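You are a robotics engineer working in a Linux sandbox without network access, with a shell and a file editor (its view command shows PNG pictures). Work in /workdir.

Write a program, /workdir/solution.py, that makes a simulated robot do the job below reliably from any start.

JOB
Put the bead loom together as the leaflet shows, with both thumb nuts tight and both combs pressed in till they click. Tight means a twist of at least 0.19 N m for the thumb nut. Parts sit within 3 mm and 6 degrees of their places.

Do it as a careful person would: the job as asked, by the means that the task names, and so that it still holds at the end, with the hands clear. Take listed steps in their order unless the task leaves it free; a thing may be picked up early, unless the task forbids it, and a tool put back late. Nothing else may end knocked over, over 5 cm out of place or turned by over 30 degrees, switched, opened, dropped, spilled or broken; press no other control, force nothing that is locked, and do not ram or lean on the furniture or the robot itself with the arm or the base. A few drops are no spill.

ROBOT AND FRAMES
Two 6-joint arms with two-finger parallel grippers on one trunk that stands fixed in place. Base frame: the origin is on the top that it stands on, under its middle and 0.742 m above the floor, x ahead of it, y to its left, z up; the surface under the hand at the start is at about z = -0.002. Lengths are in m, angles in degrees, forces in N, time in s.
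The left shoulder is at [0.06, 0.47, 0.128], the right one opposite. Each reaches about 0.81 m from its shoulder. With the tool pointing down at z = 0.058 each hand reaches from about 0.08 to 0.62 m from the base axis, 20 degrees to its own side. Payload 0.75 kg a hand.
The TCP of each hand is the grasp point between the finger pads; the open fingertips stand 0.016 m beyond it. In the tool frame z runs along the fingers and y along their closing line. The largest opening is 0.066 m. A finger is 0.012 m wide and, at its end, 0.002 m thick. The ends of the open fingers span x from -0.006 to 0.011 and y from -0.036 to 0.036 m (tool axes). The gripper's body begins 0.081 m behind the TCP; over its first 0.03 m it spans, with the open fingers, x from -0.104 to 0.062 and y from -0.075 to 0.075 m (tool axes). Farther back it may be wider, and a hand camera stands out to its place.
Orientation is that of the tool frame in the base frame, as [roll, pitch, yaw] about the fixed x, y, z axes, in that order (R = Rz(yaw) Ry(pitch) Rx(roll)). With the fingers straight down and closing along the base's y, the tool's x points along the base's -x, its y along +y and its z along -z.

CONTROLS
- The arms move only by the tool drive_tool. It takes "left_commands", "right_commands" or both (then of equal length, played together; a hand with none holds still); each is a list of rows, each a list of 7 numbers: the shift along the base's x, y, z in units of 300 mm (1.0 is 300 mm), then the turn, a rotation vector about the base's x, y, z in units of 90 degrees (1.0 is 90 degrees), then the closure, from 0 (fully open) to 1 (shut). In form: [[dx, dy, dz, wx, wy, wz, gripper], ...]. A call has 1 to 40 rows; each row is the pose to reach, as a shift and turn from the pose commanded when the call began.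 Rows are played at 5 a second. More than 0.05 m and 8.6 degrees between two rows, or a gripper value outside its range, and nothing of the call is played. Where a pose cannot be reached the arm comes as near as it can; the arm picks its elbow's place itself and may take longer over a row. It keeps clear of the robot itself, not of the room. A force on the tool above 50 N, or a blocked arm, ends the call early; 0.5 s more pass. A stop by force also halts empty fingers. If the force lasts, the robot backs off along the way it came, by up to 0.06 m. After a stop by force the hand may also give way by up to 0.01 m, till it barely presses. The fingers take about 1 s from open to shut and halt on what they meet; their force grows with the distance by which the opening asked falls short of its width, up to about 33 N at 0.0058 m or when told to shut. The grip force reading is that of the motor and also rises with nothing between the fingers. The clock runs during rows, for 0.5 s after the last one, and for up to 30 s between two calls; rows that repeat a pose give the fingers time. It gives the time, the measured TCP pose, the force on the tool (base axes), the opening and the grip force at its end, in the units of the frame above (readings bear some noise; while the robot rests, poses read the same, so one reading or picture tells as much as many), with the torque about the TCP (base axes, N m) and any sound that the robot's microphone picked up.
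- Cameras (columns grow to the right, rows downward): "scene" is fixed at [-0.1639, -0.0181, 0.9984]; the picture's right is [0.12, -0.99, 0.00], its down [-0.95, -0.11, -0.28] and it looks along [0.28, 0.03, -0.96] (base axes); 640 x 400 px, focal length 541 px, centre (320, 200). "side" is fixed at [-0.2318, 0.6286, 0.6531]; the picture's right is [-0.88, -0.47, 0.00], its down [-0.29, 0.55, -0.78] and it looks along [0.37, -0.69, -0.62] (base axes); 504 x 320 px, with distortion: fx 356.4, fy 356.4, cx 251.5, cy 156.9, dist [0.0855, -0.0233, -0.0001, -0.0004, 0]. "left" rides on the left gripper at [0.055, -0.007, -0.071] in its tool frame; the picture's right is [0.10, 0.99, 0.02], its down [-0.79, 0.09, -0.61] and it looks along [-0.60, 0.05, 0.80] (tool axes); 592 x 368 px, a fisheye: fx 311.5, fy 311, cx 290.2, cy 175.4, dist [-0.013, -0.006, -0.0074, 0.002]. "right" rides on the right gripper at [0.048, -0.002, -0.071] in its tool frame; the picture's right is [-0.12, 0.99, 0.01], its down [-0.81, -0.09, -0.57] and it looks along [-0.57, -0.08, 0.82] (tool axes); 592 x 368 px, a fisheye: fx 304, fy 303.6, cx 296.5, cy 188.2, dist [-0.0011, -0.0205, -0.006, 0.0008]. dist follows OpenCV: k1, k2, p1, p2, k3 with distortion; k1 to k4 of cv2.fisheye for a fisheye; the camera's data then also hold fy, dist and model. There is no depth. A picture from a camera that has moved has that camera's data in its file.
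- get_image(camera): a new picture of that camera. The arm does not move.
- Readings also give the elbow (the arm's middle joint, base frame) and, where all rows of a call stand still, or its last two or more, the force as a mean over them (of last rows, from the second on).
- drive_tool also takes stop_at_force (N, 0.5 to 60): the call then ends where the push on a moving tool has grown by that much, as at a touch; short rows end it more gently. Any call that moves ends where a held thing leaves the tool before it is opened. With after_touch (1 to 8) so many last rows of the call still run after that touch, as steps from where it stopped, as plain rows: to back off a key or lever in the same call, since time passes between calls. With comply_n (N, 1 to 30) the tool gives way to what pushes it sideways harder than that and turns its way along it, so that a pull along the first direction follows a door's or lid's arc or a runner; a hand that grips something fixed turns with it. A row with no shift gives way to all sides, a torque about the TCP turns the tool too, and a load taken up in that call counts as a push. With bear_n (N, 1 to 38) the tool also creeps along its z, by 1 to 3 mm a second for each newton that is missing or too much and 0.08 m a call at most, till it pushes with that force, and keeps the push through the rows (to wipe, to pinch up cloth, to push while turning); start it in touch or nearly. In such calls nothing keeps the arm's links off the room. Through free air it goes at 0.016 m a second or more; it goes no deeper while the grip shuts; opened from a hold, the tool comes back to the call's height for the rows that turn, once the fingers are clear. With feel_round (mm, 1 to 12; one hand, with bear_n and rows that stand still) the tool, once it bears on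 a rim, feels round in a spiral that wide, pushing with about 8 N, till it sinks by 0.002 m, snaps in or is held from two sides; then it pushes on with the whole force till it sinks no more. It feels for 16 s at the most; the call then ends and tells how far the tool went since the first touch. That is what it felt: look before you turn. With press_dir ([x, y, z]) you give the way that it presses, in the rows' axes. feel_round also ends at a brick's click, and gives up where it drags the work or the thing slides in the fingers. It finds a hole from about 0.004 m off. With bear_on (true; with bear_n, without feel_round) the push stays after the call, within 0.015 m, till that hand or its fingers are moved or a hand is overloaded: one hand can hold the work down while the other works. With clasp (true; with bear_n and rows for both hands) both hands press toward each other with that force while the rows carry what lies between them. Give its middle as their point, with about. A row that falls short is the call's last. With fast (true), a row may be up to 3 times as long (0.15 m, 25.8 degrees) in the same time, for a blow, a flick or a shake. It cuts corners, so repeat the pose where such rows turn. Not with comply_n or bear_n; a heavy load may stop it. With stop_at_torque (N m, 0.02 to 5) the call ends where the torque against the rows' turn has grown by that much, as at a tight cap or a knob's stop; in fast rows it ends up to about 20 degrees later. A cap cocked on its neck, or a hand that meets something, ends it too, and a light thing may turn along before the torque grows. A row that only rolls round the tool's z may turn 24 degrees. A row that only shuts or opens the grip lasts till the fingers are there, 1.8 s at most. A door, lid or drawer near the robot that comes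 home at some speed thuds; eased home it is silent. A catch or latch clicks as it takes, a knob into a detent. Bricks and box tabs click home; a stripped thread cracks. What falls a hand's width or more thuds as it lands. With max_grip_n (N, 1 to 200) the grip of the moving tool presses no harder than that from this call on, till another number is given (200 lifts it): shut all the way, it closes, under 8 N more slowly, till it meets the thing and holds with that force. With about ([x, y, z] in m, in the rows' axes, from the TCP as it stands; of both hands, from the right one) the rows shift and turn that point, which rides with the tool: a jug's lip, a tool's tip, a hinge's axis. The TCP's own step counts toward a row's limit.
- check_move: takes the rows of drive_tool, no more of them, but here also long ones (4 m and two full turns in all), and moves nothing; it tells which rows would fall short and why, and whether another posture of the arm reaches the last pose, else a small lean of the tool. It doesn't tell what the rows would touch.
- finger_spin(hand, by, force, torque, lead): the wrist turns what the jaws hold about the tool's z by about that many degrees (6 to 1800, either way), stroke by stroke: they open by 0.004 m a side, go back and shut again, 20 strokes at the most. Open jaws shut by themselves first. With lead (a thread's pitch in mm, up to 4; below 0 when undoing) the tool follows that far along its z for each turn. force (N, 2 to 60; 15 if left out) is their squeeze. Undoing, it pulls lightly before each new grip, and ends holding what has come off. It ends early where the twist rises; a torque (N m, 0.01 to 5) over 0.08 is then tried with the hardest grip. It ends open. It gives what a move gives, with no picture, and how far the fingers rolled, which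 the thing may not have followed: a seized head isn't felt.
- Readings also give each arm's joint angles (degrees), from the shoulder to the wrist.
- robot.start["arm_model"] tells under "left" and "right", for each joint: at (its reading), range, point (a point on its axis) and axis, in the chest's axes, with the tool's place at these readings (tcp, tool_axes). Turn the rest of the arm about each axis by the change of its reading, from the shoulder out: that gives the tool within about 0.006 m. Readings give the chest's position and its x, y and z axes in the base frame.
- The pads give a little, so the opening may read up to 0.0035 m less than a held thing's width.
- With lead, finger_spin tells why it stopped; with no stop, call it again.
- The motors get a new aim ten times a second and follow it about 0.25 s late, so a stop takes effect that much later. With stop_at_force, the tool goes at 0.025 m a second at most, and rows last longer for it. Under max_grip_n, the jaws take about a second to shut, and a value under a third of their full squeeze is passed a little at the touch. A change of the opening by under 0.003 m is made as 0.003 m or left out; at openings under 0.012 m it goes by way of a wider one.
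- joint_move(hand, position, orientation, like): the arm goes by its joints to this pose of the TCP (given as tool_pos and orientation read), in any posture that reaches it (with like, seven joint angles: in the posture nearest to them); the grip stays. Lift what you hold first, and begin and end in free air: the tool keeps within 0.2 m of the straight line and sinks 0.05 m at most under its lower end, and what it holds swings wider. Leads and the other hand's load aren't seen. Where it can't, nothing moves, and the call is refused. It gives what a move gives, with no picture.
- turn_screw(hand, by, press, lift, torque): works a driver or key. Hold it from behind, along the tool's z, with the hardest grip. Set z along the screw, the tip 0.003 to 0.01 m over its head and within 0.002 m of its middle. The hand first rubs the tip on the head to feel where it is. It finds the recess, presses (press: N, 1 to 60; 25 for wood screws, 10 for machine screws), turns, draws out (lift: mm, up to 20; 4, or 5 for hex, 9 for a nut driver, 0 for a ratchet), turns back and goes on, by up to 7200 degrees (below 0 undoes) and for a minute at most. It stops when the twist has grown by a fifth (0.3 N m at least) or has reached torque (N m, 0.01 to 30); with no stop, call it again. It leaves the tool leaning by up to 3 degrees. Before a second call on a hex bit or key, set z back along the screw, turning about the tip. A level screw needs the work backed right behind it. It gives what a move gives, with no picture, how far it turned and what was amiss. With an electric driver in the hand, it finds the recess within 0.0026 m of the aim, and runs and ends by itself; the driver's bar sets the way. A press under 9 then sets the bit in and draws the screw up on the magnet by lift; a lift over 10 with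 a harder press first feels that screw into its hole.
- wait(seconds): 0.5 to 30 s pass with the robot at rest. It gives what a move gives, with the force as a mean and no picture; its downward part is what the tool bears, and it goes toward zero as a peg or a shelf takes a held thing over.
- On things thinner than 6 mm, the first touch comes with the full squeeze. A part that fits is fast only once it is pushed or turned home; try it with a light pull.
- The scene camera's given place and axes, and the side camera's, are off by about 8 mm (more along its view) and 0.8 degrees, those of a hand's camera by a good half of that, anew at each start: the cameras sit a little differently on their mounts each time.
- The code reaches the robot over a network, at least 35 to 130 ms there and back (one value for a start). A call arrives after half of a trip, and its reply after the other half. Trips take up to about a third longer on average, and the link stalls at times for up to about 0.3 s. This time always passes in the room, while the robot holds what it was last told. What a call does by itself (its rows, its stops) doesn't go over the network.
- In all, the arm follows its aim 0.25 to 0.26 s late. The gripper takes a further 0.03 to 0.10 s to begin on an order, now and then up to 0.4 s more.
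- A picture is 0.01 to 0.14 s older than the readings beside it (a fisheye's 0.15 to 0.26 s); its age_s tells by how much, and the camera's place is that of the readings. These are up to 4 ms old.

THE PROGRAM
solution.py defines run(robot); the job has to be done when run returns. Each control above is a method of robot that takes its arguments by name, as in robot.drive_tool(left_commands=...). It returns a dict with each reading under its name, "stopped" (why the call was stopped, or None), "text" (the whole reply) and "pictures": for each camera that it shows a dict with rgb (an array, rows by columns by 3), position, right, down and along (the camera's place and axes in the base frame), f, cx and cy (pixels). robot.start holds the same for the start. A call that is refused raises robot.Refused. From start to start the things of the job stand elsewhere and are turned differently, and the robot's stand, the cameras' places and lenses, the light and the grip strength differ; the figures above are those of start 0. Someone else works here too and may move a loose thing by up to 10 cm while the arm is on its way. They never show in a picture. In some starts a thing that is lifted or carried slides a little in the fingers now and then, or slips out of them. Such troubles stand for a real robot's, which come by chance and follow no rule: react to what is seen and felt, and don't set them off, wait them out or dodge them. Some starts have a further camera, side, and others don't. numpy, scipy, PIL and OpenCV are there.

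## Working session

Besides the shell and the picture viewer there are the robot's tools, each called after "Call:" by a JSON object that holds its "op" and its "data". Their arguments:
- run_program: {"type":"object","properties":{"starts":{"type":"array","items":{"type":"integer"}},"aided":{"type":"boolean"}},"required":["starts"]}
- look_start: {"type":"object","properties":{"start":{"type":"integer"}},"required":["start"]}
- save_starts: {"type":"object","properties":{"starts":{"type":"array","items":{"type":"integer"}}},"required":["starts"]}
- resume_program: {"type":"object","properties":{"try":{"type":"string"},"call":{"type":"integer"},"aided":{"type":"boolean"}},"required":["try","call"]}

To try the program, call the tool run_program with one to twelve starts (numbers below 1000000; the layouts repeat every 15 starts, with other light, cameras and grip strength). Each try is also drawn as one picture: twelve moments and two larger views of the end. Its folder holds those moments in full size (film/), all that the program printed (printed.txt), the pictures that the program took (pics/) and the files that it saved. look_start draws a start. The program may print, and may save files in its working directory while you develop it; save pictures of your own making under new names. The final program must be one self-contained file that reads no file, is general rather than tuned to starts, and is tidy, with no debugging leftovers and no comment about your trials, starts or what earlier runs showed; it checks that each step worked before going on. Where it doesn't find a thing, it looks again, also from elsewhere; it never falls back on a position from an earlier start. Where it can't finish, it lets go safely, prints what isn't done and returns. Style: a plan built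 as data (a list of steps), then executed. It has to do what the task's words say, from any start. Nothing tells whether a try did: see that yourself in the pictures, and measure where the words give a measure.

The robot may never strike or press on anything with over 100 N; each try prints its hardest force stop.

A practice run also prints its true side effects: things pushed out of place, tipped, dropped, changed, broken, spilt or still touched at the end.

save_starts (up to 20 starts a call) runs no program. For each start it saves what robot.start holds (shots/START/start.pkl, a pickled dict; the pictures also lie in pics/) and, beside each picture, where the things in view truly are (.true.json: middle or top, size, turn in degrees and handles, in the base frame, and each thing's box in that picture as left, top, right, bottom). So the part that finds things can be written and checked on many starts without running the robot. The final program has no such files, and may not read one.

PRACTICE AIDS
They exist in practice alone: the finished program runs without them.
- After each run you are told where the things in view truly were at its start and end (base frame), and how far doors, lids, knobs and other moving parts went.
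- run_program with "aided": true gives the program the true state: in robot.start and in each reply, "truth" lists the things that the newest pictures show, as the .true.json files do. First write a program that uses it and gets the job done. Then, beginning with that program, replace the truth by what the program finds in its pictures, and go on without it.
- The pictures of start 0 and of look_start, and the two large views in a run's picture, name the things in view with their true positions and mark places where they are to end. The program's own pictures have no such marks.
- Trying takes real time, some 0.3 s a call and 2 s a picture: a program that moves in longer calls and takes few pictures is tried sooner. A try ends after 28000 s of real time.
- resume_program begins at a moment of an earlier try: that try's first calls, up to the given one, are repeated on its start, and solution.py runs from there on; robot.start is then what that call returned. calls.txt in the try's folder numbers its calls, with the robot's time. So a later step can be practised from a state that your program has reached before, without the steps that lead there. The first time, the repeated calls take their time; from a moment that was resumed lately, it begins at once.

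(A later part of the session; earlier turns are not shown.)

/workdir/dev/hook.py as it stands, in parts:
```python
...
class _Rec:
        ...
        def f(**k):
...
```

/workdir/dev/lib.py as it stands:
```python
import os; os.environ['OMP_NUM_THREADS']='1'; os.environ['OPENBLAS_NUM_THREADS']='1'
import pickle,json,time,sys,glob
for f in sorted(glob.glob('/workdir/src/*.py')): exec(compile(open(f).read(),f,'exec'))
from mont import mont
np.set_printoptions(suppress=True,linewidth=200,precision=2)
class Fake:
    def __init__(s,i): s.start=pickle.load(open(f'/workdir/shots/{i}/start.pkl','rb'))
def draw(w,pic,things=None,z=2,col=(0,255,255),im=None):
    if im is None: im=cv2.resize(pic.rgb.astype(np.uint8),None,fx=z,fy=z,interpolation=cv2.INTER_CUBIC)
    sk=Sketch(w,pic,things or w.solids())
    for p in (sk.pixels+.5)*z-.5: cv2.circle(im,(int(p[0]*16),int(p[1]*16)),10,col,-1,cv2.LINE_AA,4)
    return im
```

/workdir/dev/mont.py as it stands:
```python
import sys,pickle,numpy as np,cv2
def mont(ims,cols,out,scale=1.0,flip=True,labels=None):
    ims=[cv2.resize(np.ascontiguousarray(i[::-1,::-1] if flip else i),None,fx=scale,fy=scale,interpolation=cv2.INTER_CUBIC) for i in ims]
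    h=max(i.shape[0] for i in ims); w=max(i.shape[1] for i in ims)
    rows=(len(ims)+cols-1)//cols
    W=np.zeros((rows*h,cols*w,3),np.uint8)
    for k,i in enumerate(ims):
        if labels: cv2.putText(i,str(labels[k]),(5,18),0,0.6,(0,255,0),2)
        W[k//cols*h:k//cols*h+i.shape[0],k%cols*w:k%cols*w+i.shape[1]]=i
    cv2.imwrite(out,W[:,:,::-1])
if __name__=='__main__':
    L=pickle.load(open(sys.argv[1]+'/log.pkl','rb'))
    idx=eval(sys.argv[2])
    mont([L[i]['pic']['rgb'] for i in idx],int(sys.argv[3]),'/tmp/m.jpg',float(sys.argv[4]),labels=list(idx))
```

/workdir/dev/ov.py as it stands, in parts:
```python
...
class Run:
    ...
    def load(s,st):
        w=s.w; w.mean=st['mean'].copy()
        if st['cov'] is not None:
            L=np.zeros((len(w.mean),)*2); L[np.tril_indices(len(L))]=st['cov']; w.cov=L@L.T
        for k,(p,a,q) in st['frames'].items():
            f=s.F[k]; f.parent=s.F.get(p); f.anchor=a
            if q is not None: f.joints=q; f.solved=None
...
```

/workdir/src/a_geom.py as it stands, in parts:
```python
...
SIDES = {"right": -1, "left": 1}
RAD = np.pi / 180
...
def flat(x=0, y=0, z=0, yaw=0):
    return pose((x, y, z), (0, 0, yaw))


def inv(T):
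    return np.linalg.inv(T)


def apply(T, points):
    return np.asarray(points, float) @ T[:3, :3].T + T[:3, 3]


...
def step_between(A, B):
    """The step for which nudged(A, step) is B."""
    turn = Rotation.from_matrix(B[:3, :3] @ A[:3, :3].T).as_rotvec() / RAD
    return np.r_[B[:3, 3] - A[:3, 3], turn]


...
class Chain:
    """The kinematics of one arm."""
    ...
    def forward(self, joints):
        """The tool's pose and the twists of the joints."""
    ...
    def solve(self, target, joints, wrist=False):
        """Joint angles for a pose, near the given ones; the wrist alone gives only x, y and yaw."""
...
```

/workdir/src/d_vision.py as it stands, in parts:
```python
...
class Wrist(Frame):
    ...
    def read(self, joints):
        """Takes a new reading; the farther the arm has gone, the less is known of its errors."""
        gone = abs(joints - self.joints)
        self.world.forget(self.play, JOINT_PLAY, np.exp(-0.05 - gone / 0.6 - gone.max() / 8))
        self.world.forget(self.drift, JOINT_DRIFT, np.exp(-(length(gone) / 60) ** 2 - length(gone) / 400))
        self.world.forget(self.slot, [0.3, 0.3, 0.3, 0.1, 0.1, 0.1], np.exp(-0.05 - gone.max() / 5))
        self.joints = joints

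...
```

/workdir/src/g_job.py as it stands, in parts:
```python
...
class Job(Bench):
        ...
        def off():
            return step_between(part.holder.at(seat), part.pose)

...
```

```bash
cd /workdir; cat > dev/nut.py <<'E'
import sys,re,glob
d=sorted(glob.glob(f'/workdir/runs/*{sys.argv[1]}'))[-1]; L=open(d+'/trace.txt').read().split('\n'); N=int(sys.argv[2]) if len(sys.argv)>2 else 900
for side in ('right','left'):
    a=[i for i,l in enumerate(L) if f'STEP tighten {side}' in l]
    if not a: continue
    out=''; nut=base=''
    for l in L[a[0]+1:]:
        if '# STEP' in l: break
        s=l.strip(); f=re.findall(r'-?\d+\.?\d*',s)
        if s.startswith("TRUE ('loom base"): base=f"{float(f[0])*1e3:.0f},{float(f[1])*1e3:.0f},{float(f[3]):.0f}"
        if s.startswith('# sweep'): out+=f"\n [{base}] sw{f[0]} h{float(f[1]):.1f} dz{float(f[4]):.0f}: "
        if s.startswith('# spin'): out+=f"s{float(f[0])*100:.0f} "
        if s.startswith('# wring'): out+=f"{float(f[0])*100:.0f} "
        if s.startswith('# at'): out+='|'
        if s.startswith('# TROUBLE'): out+=s[:70]
    print(side,out[:N])
E
python3 dev/nut.py 011_start7; python3 dev/nut.py 011_start3
```

```text
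right 
 [] sw44 h7.0 dz1: |s5 |s12 |s8 |# TROUBLE stopped in row 9 (right hand): the held thing left the tool;
left 
 [] sw44 h6.2 dz0: |s9 |s7 |s1 |s4 |s10 
 [177,34,-117] sw44 h5.7 dz-0: |s9 |s5 |s4 |s2 |s3 
 [176,36,-117] sw44 h4.6 dz0: |s3 |s0 |s2 |s6 |s7 
 [177,41,-118] sw36 h3.3 dz0: |s2 |s8 |s3 |s3 |s1 
 [178,43,-118] sw36 h2.2 dz1: |s4 |s2 |s5 |s4 |-5 -5 -2 -7 -10 -69 
 [178,47,-115] sw36 h1.9 dz1: |s5 |s3 |-8 -4 -4 -11 -6 -70 |-1 -4 -3 -7 -3 -36 |2 -8 -5 -7 -8 -16 # TROUBLE the base is not where it was
right 
 [] sw44 h4.6 dz2: |s1 |s3 |s2 |s6 |s1 
 [197,15,-98] sw36 h3.1 dz2: |s1 |s2 |s5 |s1 |s2 
 [198,18,-99] sw36 h2.9 dz1: |s1 |s-2 |s2 |s2 |s2 
 [200,19,-99] sw36 h1.8 dz1: |s1 |1 1 5 4 6 5 |6 -1 3 1 -1 1 |5 3 2 1 4 6 |2 3 -1 0 -1 1 
 [200,19,-100] sw36 h0.9 dz1: |3 3 2 3 5 4 |4 5 1 1 6 7 |4 0 8 -1 5 0 |3 1 -1 0 3 1 |15 30 35 34 40 
left 
 [] sw44 h5.0 dz1: |s7 |s9 |s9 |s7 |s4 
 [200,23,-100] sw44 h4.3 dz1: |s4 |s10 |s10 |s8 |s6 
 [199,26,-101] sw44 h3.3 dz0: |s3 |s9 |s2 |s8 |s8 
 [200,32,-101] sw36 h2.6 dz1: |s3 |s5 |s5 |s9 |s3 
 [201,39,-102] sw36 h1.6 dz1: |-2 -4 -4 -7 -6 -17 |-7 -5 -6 -6 -13 -12 |-8 -8 -5 -12 -15 -13 |-1 -2 -8 -9 -6 -13 |-9 -5 -3 -11 -7 -7 
 [203,37,-103] sw36 h2.6 dz0: |s-1 |s4 |s3 |s7 |s8 
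 [203,46,-103] sw36 h2.1 dz1: |s-1 |s6 |s14 |-12 -11 -11 -11 -15 -20 |-5 -10 -12 -11 -17 -15 
 [204,46,-104] sw36 h1.8 dz1: |s1 |-5 -5 -10 -11 -12 -85 |-4 -6 -8 -5 -11 -89 |-4 -1 -9 -7 -9 -8 |-3 -6 -1 -9 -7 -14 
 [213,45,-97] sw36 h1.4 dz1: |-3 -6 -2 -3 -9 -39 |-2 -6 -7 -15 -19 -111 |-4 -6 -12 -7 -10 -18 |-6 -8 -9 -9 -11 -33 |-7 -1 -8 -10 -16 -13 
 [218,44,-92] sw36 h2.9 dz0: |s2 |s3 |s4 |s2 |s5 
 [216,52,-92] sw36 h2.1 dz1: |s3 |s5 |s9 |-19 -10 -11 -13 -17 -154 |-7 -9 -11 -18 -14 -12 
 [224,50,-86] sw36 h2.1 dz1
```

```bash
cd /workdir && for s in 7 3; do grep -m2 stop_at_force runs/011_start$s/trace.txt | cut -c1-200; done; python3 dev/br.py 011_start3 "STEP tighten left" "XXX" vaB | head -28 | cut -c1-200;  python3 dev/br.py 011_start7 "STEP tighten right" "XXX" vaB | head -22 | cut -c1-200
```

```text
2  right=3 stop_at_force=0.5 t=5.5 p=[0.1892, -0.2544, 0.1802] F=[-1.0, 1.7, -1.8] Mz=0.0 w=0.066 stopped in row 1 (right hand): the force on the tool changed by as much as was asked; the commanded po
5  left=3 stop_at_force=0.5 t=9.7 p=[0.1327, 0.2983, 0.1842] F=[-0.6, 1.1, -2.4] Mz=0.03 w=0.066 stopped in row 1 (left hand): the force on the tool changed by as much as was asked; the commanded pose
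2  right=3 stop_at_force=0.5 t=5.8 p=[0.161, -0.2858, 0.181] F=[-0.3, 0.5, -1.5] Mz=0.02 w=0.066 stopped in row 1 (right hand): the force on the tool changed by as much as was asked; the commanded pos
5  left=3 stop_at_force=0.5 t=9.6 p=[0.1904, 0.2813, 0.182] F=[1.5, -1.2, 0.6] Mz=0.01 w=0.066 stopped in row 1 (left hand): the force on the tool changed by as much as was asked; the commanded pose n

STEP tighten left nut | 
298:4 (207.3,65.5,82.9) F(4,-12,0) M-0.05 w66.0  | P36 | look base 0.7 1 | 
300:5 (207.3,65.2,75.6) F(1,-3,4) M0.03 w32.8  | 
301:4 (208.0,64.3,60.0) F(-0,-1,4) M-0.01 w32.8  | 
302:5 (208.2,64.9,47.2) F(1,-3,5) M0.02 w32.8  | 
303:2 (207.4,65.0,45.8) F(-3,11,-2) M0.0 w32.8  | 
sweep 44 5.0 [-0.6 0.1 0.8] | 
304:4 fast=True (212.0,65.6,45.9) F(2,-4,1) M0.0 w32.8  | at [-0.7 -0.3 -0.8 -0.3 1.4 -0.1] | 
305:1 max_grip_n=10 (210.5,64.6,45.8) F(2,-7,2) M-0.02 w24.8  | <base 201,19,19 -100 0> | 
306:14 (205.6,68.4,46.4) F(-4,9,1) M0.07 w24.8  | <base 200,22,20 -100 0> | spin 0.1 | 
307:1 (205.7,68.1,47.3) F(-5,10,-2) M0.03 w33.6  | <base 200,22,19 -100 0> | 
308:6 fast=True (212.5,65.8,45.9) F(0,-4,-0) M-0.02 w33.6  | at [-1.2 -0.9 -0.6 -0.6 1.8 0.1] | 
309:1 max_grip_n=10 (211.5,65.5,45.9) F(2,-2,-1) M0.02 w24.4  | 
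310:14 (203.2,66.6,46.2) F(-5,11,0) M0.09 w24.4  | <base 201,22,20 -100 0> | spin 0.1 | 
311:1 (203.2,66.8,46.6) F(-3,9,-3) M0.01 w33.6  | 
312:6 fast=True (213.7,65.6,45.7) F(2,-9,1) M-0.06 w33.6  | at [-2.4 -0.7 -0.4 -0.5 2.2 0.2] | 
313:1 max_grip_n=10 (212.0,65.7,44.8) F(1,-6,-0) M0.02 w24.4  | <base 201,22,19 -100 0> | 
314:14 (206.0,66.5,45.9) F(-4,11,0) M0.09 w24.4  | <base 202,22,20 -101 0> | spin 0.1 | 
315:1 (206.1,66.3,46.7) F(-4,10,-2) M0.02 w33.6  | <base 203,22,19 -101 0> | 
316:6 fast=True (212.1,65.2,46.0) F(3,-8,0) M0.01 w33.6  | at [-0.8 -0.3 -0.7 -0.4 1.7 0.0] | 
317:1 max_grip_n=10 (213.8,66.4,45.4) F(0,2,-0) M0.03 w24.8  | 
318:14 (204.3,66.9,46.7) F(-5,11,-1) M0.07 w24.8  | <base 200,21,20 -100 1> | spin 0.1 | 
319:1 (204.6,66.2,48.1) F(-4,10,-2) M-0.01 w33.6  | <base 200,21,19 -100 0> | 
320:6 fast=True (211.7,66.3,47.1) F(3,-7,2) M0.0 w33.6  | at [-0.4 -1.5 -1.8 -0.8 1.3 -0.0] | 
321:1 max_grip_n=10 (211.0,65.8,46.9) F(-0,-1,-0) M-0.06 w24.8  | 
322:14 (203.3,68.4,46.9) F(-4,9,0) M0.04 w24.8  | <base 200,23,19 -100 0> | spin 0.0 | 
323:1 (203.1,68.8,46.9) F(-2,8,-2) M0.02 w33.6  | 

STEP tighten right nut | 
105:4 (147.0,-19.3,87.3) F(-3,-12,-0) M-0.01 w66.0  | P23 | look base 0.8 1 | 
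107:6 (147.9,-20.0,77.0) F(0,2,4) M-0.01 w34.0  | 
108:4 (147.9,-20.0,61.6) F(1,2,4) M-0.02 w34.0  | 
109:5 (146.0,-20.8,47.1) F(0,-0,3) M0.0 w34.0  | 
sweep 44 7.0 [-0.8 -1.0 0.5] | 
110:4 fast=True (143.8,-20.2,51.3) F(-2,-6,-0) M-0.02 w34.0  | at [-1.0 1.9 -4.6 0.6 -0.8 0.4] | 
111:1 max_grip_n=10 (144.6,-20.0,51.5) F(-1,-8,-0) M-0.01 w24.8  | <base 156,25,22 -107 0> | 
112:14 (148.3,-21.7,50.9) F(-1,2,4) M0.05 w24.8  | <base 155,25,22 -107 0> | spin 0.1 | 
113:1 (148.3,-21.7,50.9) F(-1,-3,-1) M-0.02 w33.7  | 
114:6 fast=True (143.2,-15.8,51.7) F(-2,-12,-2) M-0.01 w33.7  | at [-1.0 -0.6 -5.0 -0.5 -0.9 0.2] | 
115:1 max_grip_n=10 (141.8,-15.3,51.5) F(-4,-11,-0) M-0.05 w24.8  | <base 156,26,22 -107 0> | 
116:14 (153.9,-20.9,51.5) F(3,3,7) M0.12 w24.8  | <base 156,23,22 -107 0> | spin 0.1 | 
117:1 (153.8,-21.4,51.4) F(-0,-5,-1) M0.01 w33.7  | 
118:6 fast=True (141.1,-16.1,51.3) F(-1,-11,-0) M0.01 w33.7  | at [1.0 -0.3 -4.6 -0.4 -1.7 -0.2] | 
119:1 max_grip_n=10 (141.0,-16.0,51.0) F(-2,-12,0) M0.05 w24.1  | 
120:14 (155.3,-21.0,50.7) F(5,3,8) M0.08 w23.8  | <base 156,22,22 -107 0> | spin 0.1 | 
121:1 (155.2,-21.5,50.8) F(0,-4,-1) M0.03 w33.7  | 
122:6 fast=True (137.2,-13.8,52.5) F(-1,-7,1) M0.0 w33.7  | at [4.8 -2.7 -6.0 -1.3 -2.6 -0.7] | 
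123:1 max_grip_n=10 (137.9,-13.5,52.6) F(-0,-2,1) M0.05 w20.4  | <base 155,22,22 -107 0> | 
124:15 (150.0,-14.5,50.6) F(0,-4,-2) M-0.02 w0.0 STOP9 the held thing left the tool [sync] | <base 152,14,22 -108 0> | Traceback (most recent call last):
  File "/workdir/dev/br.py", line 28, in <module>
    print(' | '.join(out))
    ~~~~~^^^^^^^^^^^^^^^^^
BrokenPipeError: [Errno 32] Broken pipe
```

```bash
cd /workdir && python3 - <<'E'
import pickle,numpy as np
np.set_printoptions(suppress=True,precision=1,linewidth=200,sign=' ',floatmode='fixed')
for r,a,b in (('011_start7',84,124),('011_start3',298,320)):
    J=pickle.load(open(f'runs/{r}/joints.pkl','rb'))
    print(r)
    for j in J:
        if a<=j[0]<=b: print(j[0],j[4],'aim-q',j[5]-j[4],'W' if j[2].get('wrist') else '', '' if j[2].get('free',True) else 'nf')
E
```

```text
011_start7
84 [ 76.2 -19.9 151.7  -1.3  49.5  12.1] aim-q [ 1.3  0.7  0.7 -1.9 -2.3  2.9] W 
86 [ 75.7 -23.1 150.0  -1.3  53.6  11.5] aim-q [ 1.5 -0.1  0.6 -1.7 -1.7  2.9]  nf
87 [ 75.3 -25.1 148.3  -1.3  56.6  11.4] aim-q [ 1.6 -0.3  0.6 -1.7 -1.5  2.5]  
90 [79.8 26.7 85.5 -0.5 68.7  6.8] aim-q [ 0.6  0.2  0.8 -1.1 -1.2  0.9]  
92 [80.1 25.0 88.0 -2.4 67.1  7.9] aim-q [ 0.6 -0.2  1.1 -1.4 -1.5  1.0]  
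93 [80.0 25.0 88.5 -2.4 65.9  7.4] aim-q [ 0.3 -0.8  1.3 -1.0 -1.5  0.9]  
94 [80.1 25.0 88.6 -2.7 66.6  7.8] aim-q [ 0.4 -0.8  0.7 -1.4 -1.3  1.1] W 
95 [80.0 25.0 88.6 -2.8 66.0  7.8] aim-q [ 0.4 -0.8  0.8 -1.3 -1.4  0.9] W 
97 [80.2 25.5 89.4 -3.0 64.7  8.2] aim-q [ 0.6  0.2  1.4 -1.4 -2.0  0.9]  nf
98 [80.2 25.5 89.5 -3.1 64.5  8.4] aim-q [ 0.7  0.5  1.3 -1.3 -2.0  1.0]  nf
99 [80.2 25.5 89.5 -3.1 64.5  8.4] aim-q [ 0.7  0.4  1.4 -1.4 -2.2  1.2]  nf
102 [80.3 23.6 85.9 -3.0 70.1  8.3] aim-q [ 0.7 -2.3  0.8 -1.2 -1.2  0.9]  
105 [79.8 24.7 82.6 -1.9 74.8  7.7] aim-q [ 0.4 -0.2  0.7 -1.3 -1.4  0.9]  
107 [79.8 25.1 83.9 -2.1 72.8  7.8] aim-q [ 0.4  0.0  1.2 -1.3 -1.4  0.8]  
108 [79.8 26.2 85.4 -2.1 70.3  7.8] aim-q [ 0.5  0.1  1.2 -1.1 -1.4  0.8]  
109 [80.0 27.3 86.4 -2.0 68.6  7.7] aim-q [ 0.5  0.1  1.2 -1.1 -1.8  0.9]  
110 [ 79.9  27.3  85.6  -1.3  69.8 -36.2] aim-q [ 0.4 -0.8  1.6 -1.0 -2.5  0.5] W 
112 [80.1 26.8 86.5 -2.9 68.8 51.8] aim-q [ 0.3 -0.3  0.6 -1.1 -0.4  1.2] W nf
114 [ 80.0  27.3  85.5  -1.0  68.8 -36.4] aim-q [ 0.4 -0.7  1.7 -0.9 -2.6  0.6] W 
116 [79.7 26.8 86.5 -3.6 68.4 52.0] aim-q [ 0.7 -0.2  0.7 -0.6 -0.5  1.3] W nf
118 [ 79.9  27.3  85.5  -0.2  68.9 -37.2] aim-q [ 0.5 -0.8  1.7 -0.8 -2.8  0.6] W 
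120 [79.3 26.8 86.5 -3.2 68.2 51.1] aim-q [ 1.1 -0.3  0.6 -0.4 -0.7  1.7] W nf
122 [ 80.0  27.1  85.6   1.0  68.3 -38.1] aim-q [ 0.4 -0.5  1.5 -0.9 -2.6  0.6] W 
011_start3
298 [ 69.7  19.1  92.2   0.8  69.7 -27.0] aim-q [ 0.3 -2.5  1.6 -0.5 -1.7  0.4]  
300 [ 69.6  19.3  93.5   0.9  67.5 -27.2] aim-q [ 0.3 -0.2  1.2 -0.6 -1.3  0.2]  
301 [ 69.6  20.6  94.7   0.9  64.9 -27.1] aim-q [ 0.4 -0.3  1.3 -0.9 -1.3  0.1]  
302 [ 69.5  21.5  96.0   0.9  62.6 -27.5] aim-q [ 0.5  0.0  1.2 -0.8 -1.2  0.4]  
303 [ 69.7  21.9  95.7   0.8  63.0 -27.4] aim-q [ 0.5 -0.3  0.5 -0.8 -1.2  0.7]  
304 [69.6 21.8 95.7 -0.6 62.7 17.5] aim-q [ 0.4 -1.1  0.9 -0.7 -1.0  0.5] W 
306 [ 69.7  21.8  95.7   0.8  64.2 -70.6] aim-q [ 0.3 -1.1  1.0 -0.4 -1.7 -0.2] W nf
308 [69.7 21.8 95.7 -0.9 62.7 17.6] aim-q [ 0.3 -1.1  0.9 -0.4 -0.8  0.5] W 
310 [ 70.0  21.8  95.7   1.0  63.9 -70.7] aim-q [ 0.0 -1.1  1.0 -0.4 -1.5 -0.2] W nf
312 [69.7 21.8 95.8 -1.4 62.5 17.7] aim-q [ 0.3 -1.1  0.9 -0.6 -0.7  1.0] W 
314 [ 69.8  21.8  95.8   0.7  63.4 -70.2] aim-q [ 0.2 -1.0  0.8 -0.4 -1.3 -0.3] W nf
316 [69.7 21.8 95.7 -0.8 62.6 17.6] aim-q [ 0.3 -1.0  0.9 -0.7 -0.7  0.7] W 
318 [ 69.7  21.8  95.6   1.5  64.0 -71.2] aim-q [ 0.4 -1.1  1.1 -0.3 -1.7 -0.1] W nf
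320 [69.6 21.8 95.5 -0.5 63.4 17.3] aim-q [ 0.4 -1.1  1.2 -0.6 -1.0  0.6] W 
```

```bash
cd /workdir/dev && cat > lag.py <<'E'
from lib import *
np.set_printoptions(precision=1,sign=' ',floatmode='fixed')
r,side,a,b=sys.argv[1],sys.argv[2],int(sys.argv[3]),int(sys.argv[4])
J=pickle.load(open(f'../runs/{r}/joints.pkl','rb')); st=pickle.load(open(f'../runs/{r}/snap.pkl','rb'))[0]; C=Chain(st,side)
for j in J:
    if j[1]==side and a<=j[0]<b and (len(sys.argv)>5 or abs(j[4]-j[3]).max()>4 or j[7]):
        T=C.forward(j[4])[0]; e=step_between(T,C.forward(j[5]-j[6])[0]); R=flat(yaw=-SIDES[side]*j[4][0])[:3,:3]
        print(j[0],'q',np.round(j[4]).astype(int),'e',e[:3]@R,e[3:]@R,'STOP' if j[7] else '', '' if j[2].get('free',True) else 'nf','W' if j[2].get('wrist') else '')
E
python3 lag.py 011_start7 right 0 116; python3 lag.py 011_start3 left 0 310; grep -c "out of reach" ../runs/011_start7/trace.txt; sed -n 1,6p ../runs/011_start7/calls.txt | cut -c1-300
```

```text
1 q [ 58 -19 119   1  81   7] e [ 4.0  0.8 -4.1] [-1.1 -0.2  0.0]   
2 q [ 58 -19 119   1  81   7] e [ 3.0  0.6 -3.2] [-0.9 -0.1  0.0] STOP nf 
9 q [ 58  -5 118  -1  70 -36] e [ 2.7  1.1  0.5] [-0.8 -1.5  0.1]   
11 q [ 58  -3 122  -2  63 -35] e [ 4.6  0.7  0.3] [-1.1 -1.4  0.1]   
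23 q [78 14 97 -5 70 97] e [ 3.5 -0.4  4.1] [ 0.8 -0.4 -0.2]   
38 q [80 15 94 -2 73 98] e [-1.3 -1.3  4.1] [ 0.2 -0.3 -0.1]   
41 q [ 54 -18 120   0  79  11] e [ 0.5  0.4 -3.0] [-1.1 -0.8  0.1]   
78 q [ 77 -24 142  -1  67  13] e [ 1.9  0.2 -4.0] [-1.0 -1.0 -0.1]   
80 q [ 76 -24 149  -1  56  12] e [ 1.5  0.2 -4.6] [-1.1 -0.9  0.1]   
86 q [ 76 -23 150  -1  54  11] e [-0.9  0.5 -6.4] [-1.2 -0.2 -0.1]  nf 
90 q [ 80  27  86   0  69   7] e [ 2.6 -0.2  3.6] [-1.2 -1.4 -0.1]   
102 q [80 24 86 -3 70  8] e [-0.2  0.0  5.9] [-1.2 -1.7  0.0]   
105 q [80 25 83 -2 75  8] e [ 0.6 -0.6  2.8] [-1.4 -1.5 -0.0]   
110 q [ 80  27  86  -1  70 -36] e [ 1.6 -0.2 -1.6] [-1.1 -1.9  0.3]   W
112 q [80 27 87 -3 69 52] e [-1.0 -0.4 -0.8] [-0.9 -0.3 -0.3]  nf W
114 q [ 80  27  85  -1  69 -36] e [ 1.5 -0.3 -2.0] [-1.0 -1.9  0.2]   W
4 q [ 55 -24 122   1  82  13] e [ 2.7 -0.2 -5.6] [ 0.6  0.0  0.0]   
5 q [ 55 -24 122   1  82  13] e [ 2.0 -0.1 -4.3] [ 0.5  0.0  0.0] STOP nf 
38 q [ 52 -12 125   2  68 -31] e [ 3.1  0.7 -2.7] [ 0.9 -0.8 -0.0]   
40 q [ 52  -8 128   1  61 -31] e [ 2.8  0.4 -2.0] [ 0.6 -1.0  0.2]   
49 q [ 64  13  99   0  68  61] e [ 3.7  1.6  3.0] [-0.1 -0.6  0.1]   
64 q [  67   10  101    2   68   63] e [ 2.8  0.1  4.1] [-0.1 -0.7  0.1]   
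67 q [ 54 -19 121   2  78  13] e [ 1.0 -0.8 -4.0] [ 0.4 -0.1 -0.2]   
270 q [ 75 -23 143   3  69  12] e [-0.9 -1.5 -2.0] [ 0.6 -0.8 -0.5]   
272 q [ 76 -25 151   2  58  12] e [-1.5 -1.0 -3.5] [ 0.3 -0.0 -0.2]   
278 q [ 76 -24 151   2  57  12] e [-0.9 -1.1 -4.3] [ 0.5 -0.3 -0.3]  nf 
282 q [ 70  23  90   0  70 -26] e [-1.0 -1.7  3.7] [ 0.4 -1.5 -0.3]   
295 q [ 70  20  92   1  70 -27] e [ 1.7 -1.0  8.0] [ 0.6 -1.9 -0.3]   
304 q [70 22 96 -1 63 18] e [-0.1 -1.5  3.8] [ 0.4 -1.3 -0.3]   W
306 q [ 70  22  96   1  64 -71] e [ 2.1 -0.6  3.2] [ 0.4 -1.9 -0.6]  nf W
308 q [70 22 96 -1 63 18] e [-0.7 -1.7  3.7] [ 0.2 -1.1 -0.1]   W
0
1 4.6 s drive_tool
2 5.5 s drive_tool
3 5.5 s get_image
4 8.7 s drive_tool
5 9.7 s drive_tool
6 9.8 s get_image
```

```bash
cd /workdir && cat runs/01*/trace.txt | grep -o "stopped in row.*" | sed -E "s/stopped in row [0-9]+ \(\w+ hand\): //; s/\['.*//" | sort | uniq -c; python3 dev/br.py 011_start7 "^26 " "^42 " vs | cut -c1-170
```

```text
      9 it sank and bears again, or is held from two sides [sync] 
      1 the arm was blocked (upper arm on something outside) [sync] 
      8 the force on the tool changed by as much as was asked; the commanded pose now lies on the row's line, as far along as the tool got 
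      2 the force on the tool passed its limit at 51 N (the readings are from after the stop) [sync] 
      1 the force on the tool passed its limit at 55 N (the readings are from after the stop) [sync] 
      1 the force on the tool passed its limit at 57 N (the readings are from after the stop) [sync] 
      1 the force on the tool passed its limit at 65 N (the readings are from after the stop) [sync] 
      6 the held thing left the tool [sync] 
      6 the held thing left the tool; the commanded pose is now the measured one
      4 the torque grew by the amount asked [sync] 

26:3 (138.2,-69.5,90.4) F(-0,2,3) M0.01 w14.3  | short [-0.3 0.0 0.8] 1.8 | P6 | look base 0.8 1 | look right end 0.7 1 | hover [1.1 -0.6 21.1 0.3 -0.9 -0.3] | 
28:2 (139.3,-68.0,90.3) F(-1,-2,-2) M0.01 w14.3  | short [-2.2 -0.9 0.1] 2.8 | 
29:2 (138.3,-68.4,91.3) F(-1,-8,-4) M-0.03 w14.3  | short [-1.2 -1.0 -1.0] 3.6 | 
30:2 (138.3,-68.4,91.3) F(0,1,-1) M0.04 w14.3  | short [-0.9 -0.7 0.0] 4.5 | 
31:2 (138.3,-68.4,91.3) F(-0,0,-1) M0.03 w14.3  | short [-0.8 -0.7 0.0] 5.3 | 
32:2 (138.3,-68.4,91.3) F(-1,0,-1) M0.03 w14.3  | short [-0.8 -0.7 0.0] 6.2 | trimmed [0.7 0.8 22.0 0.6 -0.6 -0.3] | 
33:6 (139.2,-69.4,87.6) F(-0,-2,12) M-0.02 w14.3  | touch [1.2 0.0 18.4 0.8 -0.3 0.1] | 
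34:5 bear_n=4 feel_round=3 (136.6,-69.2,69.7) F(-0,-5,-2) M-0.02 w14.3 STOP5 it sank and bears again, or is held from two sides [sync] ['the right tool went sinc | felt [
35:3 (136.7,-69.1,69.7) F(-2,-7,8) M-0.02 w14.3  | down [-1.6 -0.7 0.3 -0.3 0.1 0.2] | P7 | look base 0.7 1 | look right end 0.7 1 | seen [-0.5 0.4 0.1 -0.4 -0.0 0.2] | 
37:1 (136.6,-69.0,69.6) F(-0,-4,-1) M-0.03 w24.1  | 
38:6 (136.7,-63.5,104.3) F(-0,-0,-6) M0.0 w24.1  | short [0.3 -5.3 0.2] 3.8 | 
39:1 (136.8,-63.5,104.4) F(-0,-2,-0) M0.0 w66.0  | P8 | look base 0.7 1 | seated 0.7 507.6 [0.2 0.4 -0.1] | 
STEP fit left end | 
41:18 (206.3,-264.0,167.4) F(6,7,2) M0.03 w66.0  | short [-0.5 -2.9 -7.7] 0.2
```

```bash
cd /workdir/dev && cat > reg.py <<'E'
from lib import *
import re
np.set_printoptions(precision=2,sign=' ',floatmode='fixed')
for r in sys.argv[1:]:
  J=pickle.load(open(f'../runs/{r}/joints.pkl','rb')); st=pickle.load(open(f'../runs/{r}/snap.pkl','rb'))[0]; tr=open(f'../runs/{r}/trace.txt').read()
  for side in SIDES:
    C=Chain(st,side); syncs=[int(m) for m in re.findall(rf'\n(\d+) +{side}=.*\[sync\]',tr)]
    A=[];b=[];seg=[]
    for j in J:
        if j[1]!=side or j[7] or not j[2].get('free',True) or j[0]>700: continue
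        T,tw=C.forward(j[4]); R=np.vstack([tw[:3]+np.cross(tw[3:].T,T[:3,3]).T,tw[3:]/RAD]); Ji=np.linalg.inv(R)
        lev=lambda p:(tw[2]+np.cross(tw[3:].T,apply(T,p))[:,2])/RAD/100
        k=sum(s<j[0] for s in syncs); off=np.zeros((6,6*6)); off[:,6*k:6*k+6]=Ji@np.block([[np.eye(3),np.zeros((3,3))],[np.zeros((3,3)),T[:3,:3]]])
        h=lev((0,0,-100)); cx=lev((100,0,-100))-h; cy=lev((0,100,-100))-h; wr=np.arange(6)>2
        X=np.c_[np.diag(np.sign(j[6])),np.diag(h)[:,1:3],h*wr,cx*wr,cy*wr,off]
        for i in range(6):
            if abs(j[4][i]-j[3][i])>0.5 and np.sign(j[4][i]-j[3][i])==np.sign(j[6][i]):
                w=0.3 if j[2].get('fast') else 1
                A.append(X[i]*w); b.append((j[5]-j[4])[i]*w); seg.append((k,i,w))
    A=np.array(A);b=np.array(b); seg=np.array(seg); lam=np.r_[np.full(11,.003),np.tile([.01]*3+[.1]*3,6)]
    x=np.linalg.solve(A.T@A+np.diag(lam),A.T@b); res=(A@x-b)/seg[:,2]
    print(r[-2:],side,st[side+'_orientation'],'stick',x[:6],'g',x[6:11],'res',np.array([res[seg[:,1]==i].std() for i in range(6)]))
    for k in range(6):
        if (seg[:,0]==k).sum()>25: print('    off',k,(seg[:,0]==k).sum(),x[11+6*k:17+6*k])
E
python3 reg.py 011_start7 011_start2 011_start3 011_start4
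```

```text
t7 right [-179.3, -0.3, -179.9] stick [ 0.07  0.93  0.32  0.07  0.15  0.05] g [ 0.30 -0.02 -3.07 -0.31  0.01] res [ 0.14  0.26  0.18  0.14  0.17  0.17]
    off 0 38 [ 0.55  2.76 -4.91  0.93  0.60 -0.08]
    off 1 63 [-0.02 -1.17 -6.52  1.20 -0.03 -0.03]
    off 2 115 [ 2.04 -2.26 -7.57  0.46  1.22  0.22]
t7 left [179.4, -0.6, 180.0] stick [-0.19  0.71  0.35  0.20  0.17  0.08] g [ 0.01  0.22  3.94 -0.71 -0.16] res [ 0.82  0.56  0.65  0.32  0.46  0.55]
    off 0 359 [ -8.27   3.53 -11.56  -1.03   1.06   0.29]
t2 right [-179.3, -0.3, -180.0] stick [ 0.09  0.80  0.59  0.00  0.21  0.07] g [ 0.26  0.21  2.01 -0.07  0.13] res [ 0.09  0.25  0.32  0.18  0.32  0.28]
    off 0 50 [-0.60 -0.55 -6.55  1.04  0.72 -0.22]
    off 1 188 [-2.96  2.35  0.09  0.64  0.60 -0.10]
t2 left [179.4, -0.4, 180.0] stick [ 0.16  0.98  0.32  0.08  0.22  0.16] g [ 0.29  0.06  0.56 -0.12  0.15] res [ 0.12  0.26  0.21  0.15  0.21  0.25]
    off 0 321 [ -3.23   1.08 -12.79  -0.67   1.84   0.39]
t3 right [-179.5, -0.5, -179.9] stick [ 0.10  0.99  0.40  0.17  0.18  0.10] g [ 0.26  0.02 -1.30 -0.10  0.06] res [ 0.17  0.20  0.15  0.16  0.20  0.19]
    off 0 38 [ 0.43  0.48 -5.44  0.71  0.70 -0.05]
    off 1 36 [-0.10 -1.68 -6.32  1.03  0.22  0.15]
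    off 2 98 [ 0.90 -1.61 -7.15  0.03  0.97 -0.06]
t3 left [179.3, -0.4, 179.9] stick [ 0.02  0.94  0.52  0.05  0.31  0.15] g [ 0.24  0.10  1.46 -0.05 -0.76] res [ 0.11  0.48  0.30  0.16  0.19  0.23]
    off 0 309 [ 2.05  2.03 -5.22 -1.22  0.17  0.11]
t4 right [-179.6, -0.5, -179.9] stick [ 0.10  0.86  0.35  0.14  0.26  0.05] g [ 0.27  0.12  0.39 -0.01  0.33] res [ 0.17  0.53  0.22  0.16  0.17  0.22]
    off 0 207 [ 0.68 -1.95 -5.13  0.97  0.51  0.13]
t4 left [179.3, -0.5, -180.0] stick [ 0.08  1.00  0.48  0.12  0.23  0.15] g [ 0.26  0.05 -1.48 -0.23  0.05] res [ 0.10  0.22  0.16  0.15  0.26  0.29]
    off 0 38 [ 1.56 -1.71 -9.07 -0.62  1.11 -0.11]
    off 2 322 [ 0.21  1.40 -5.86 -1.21  0.16 -0.33]
```

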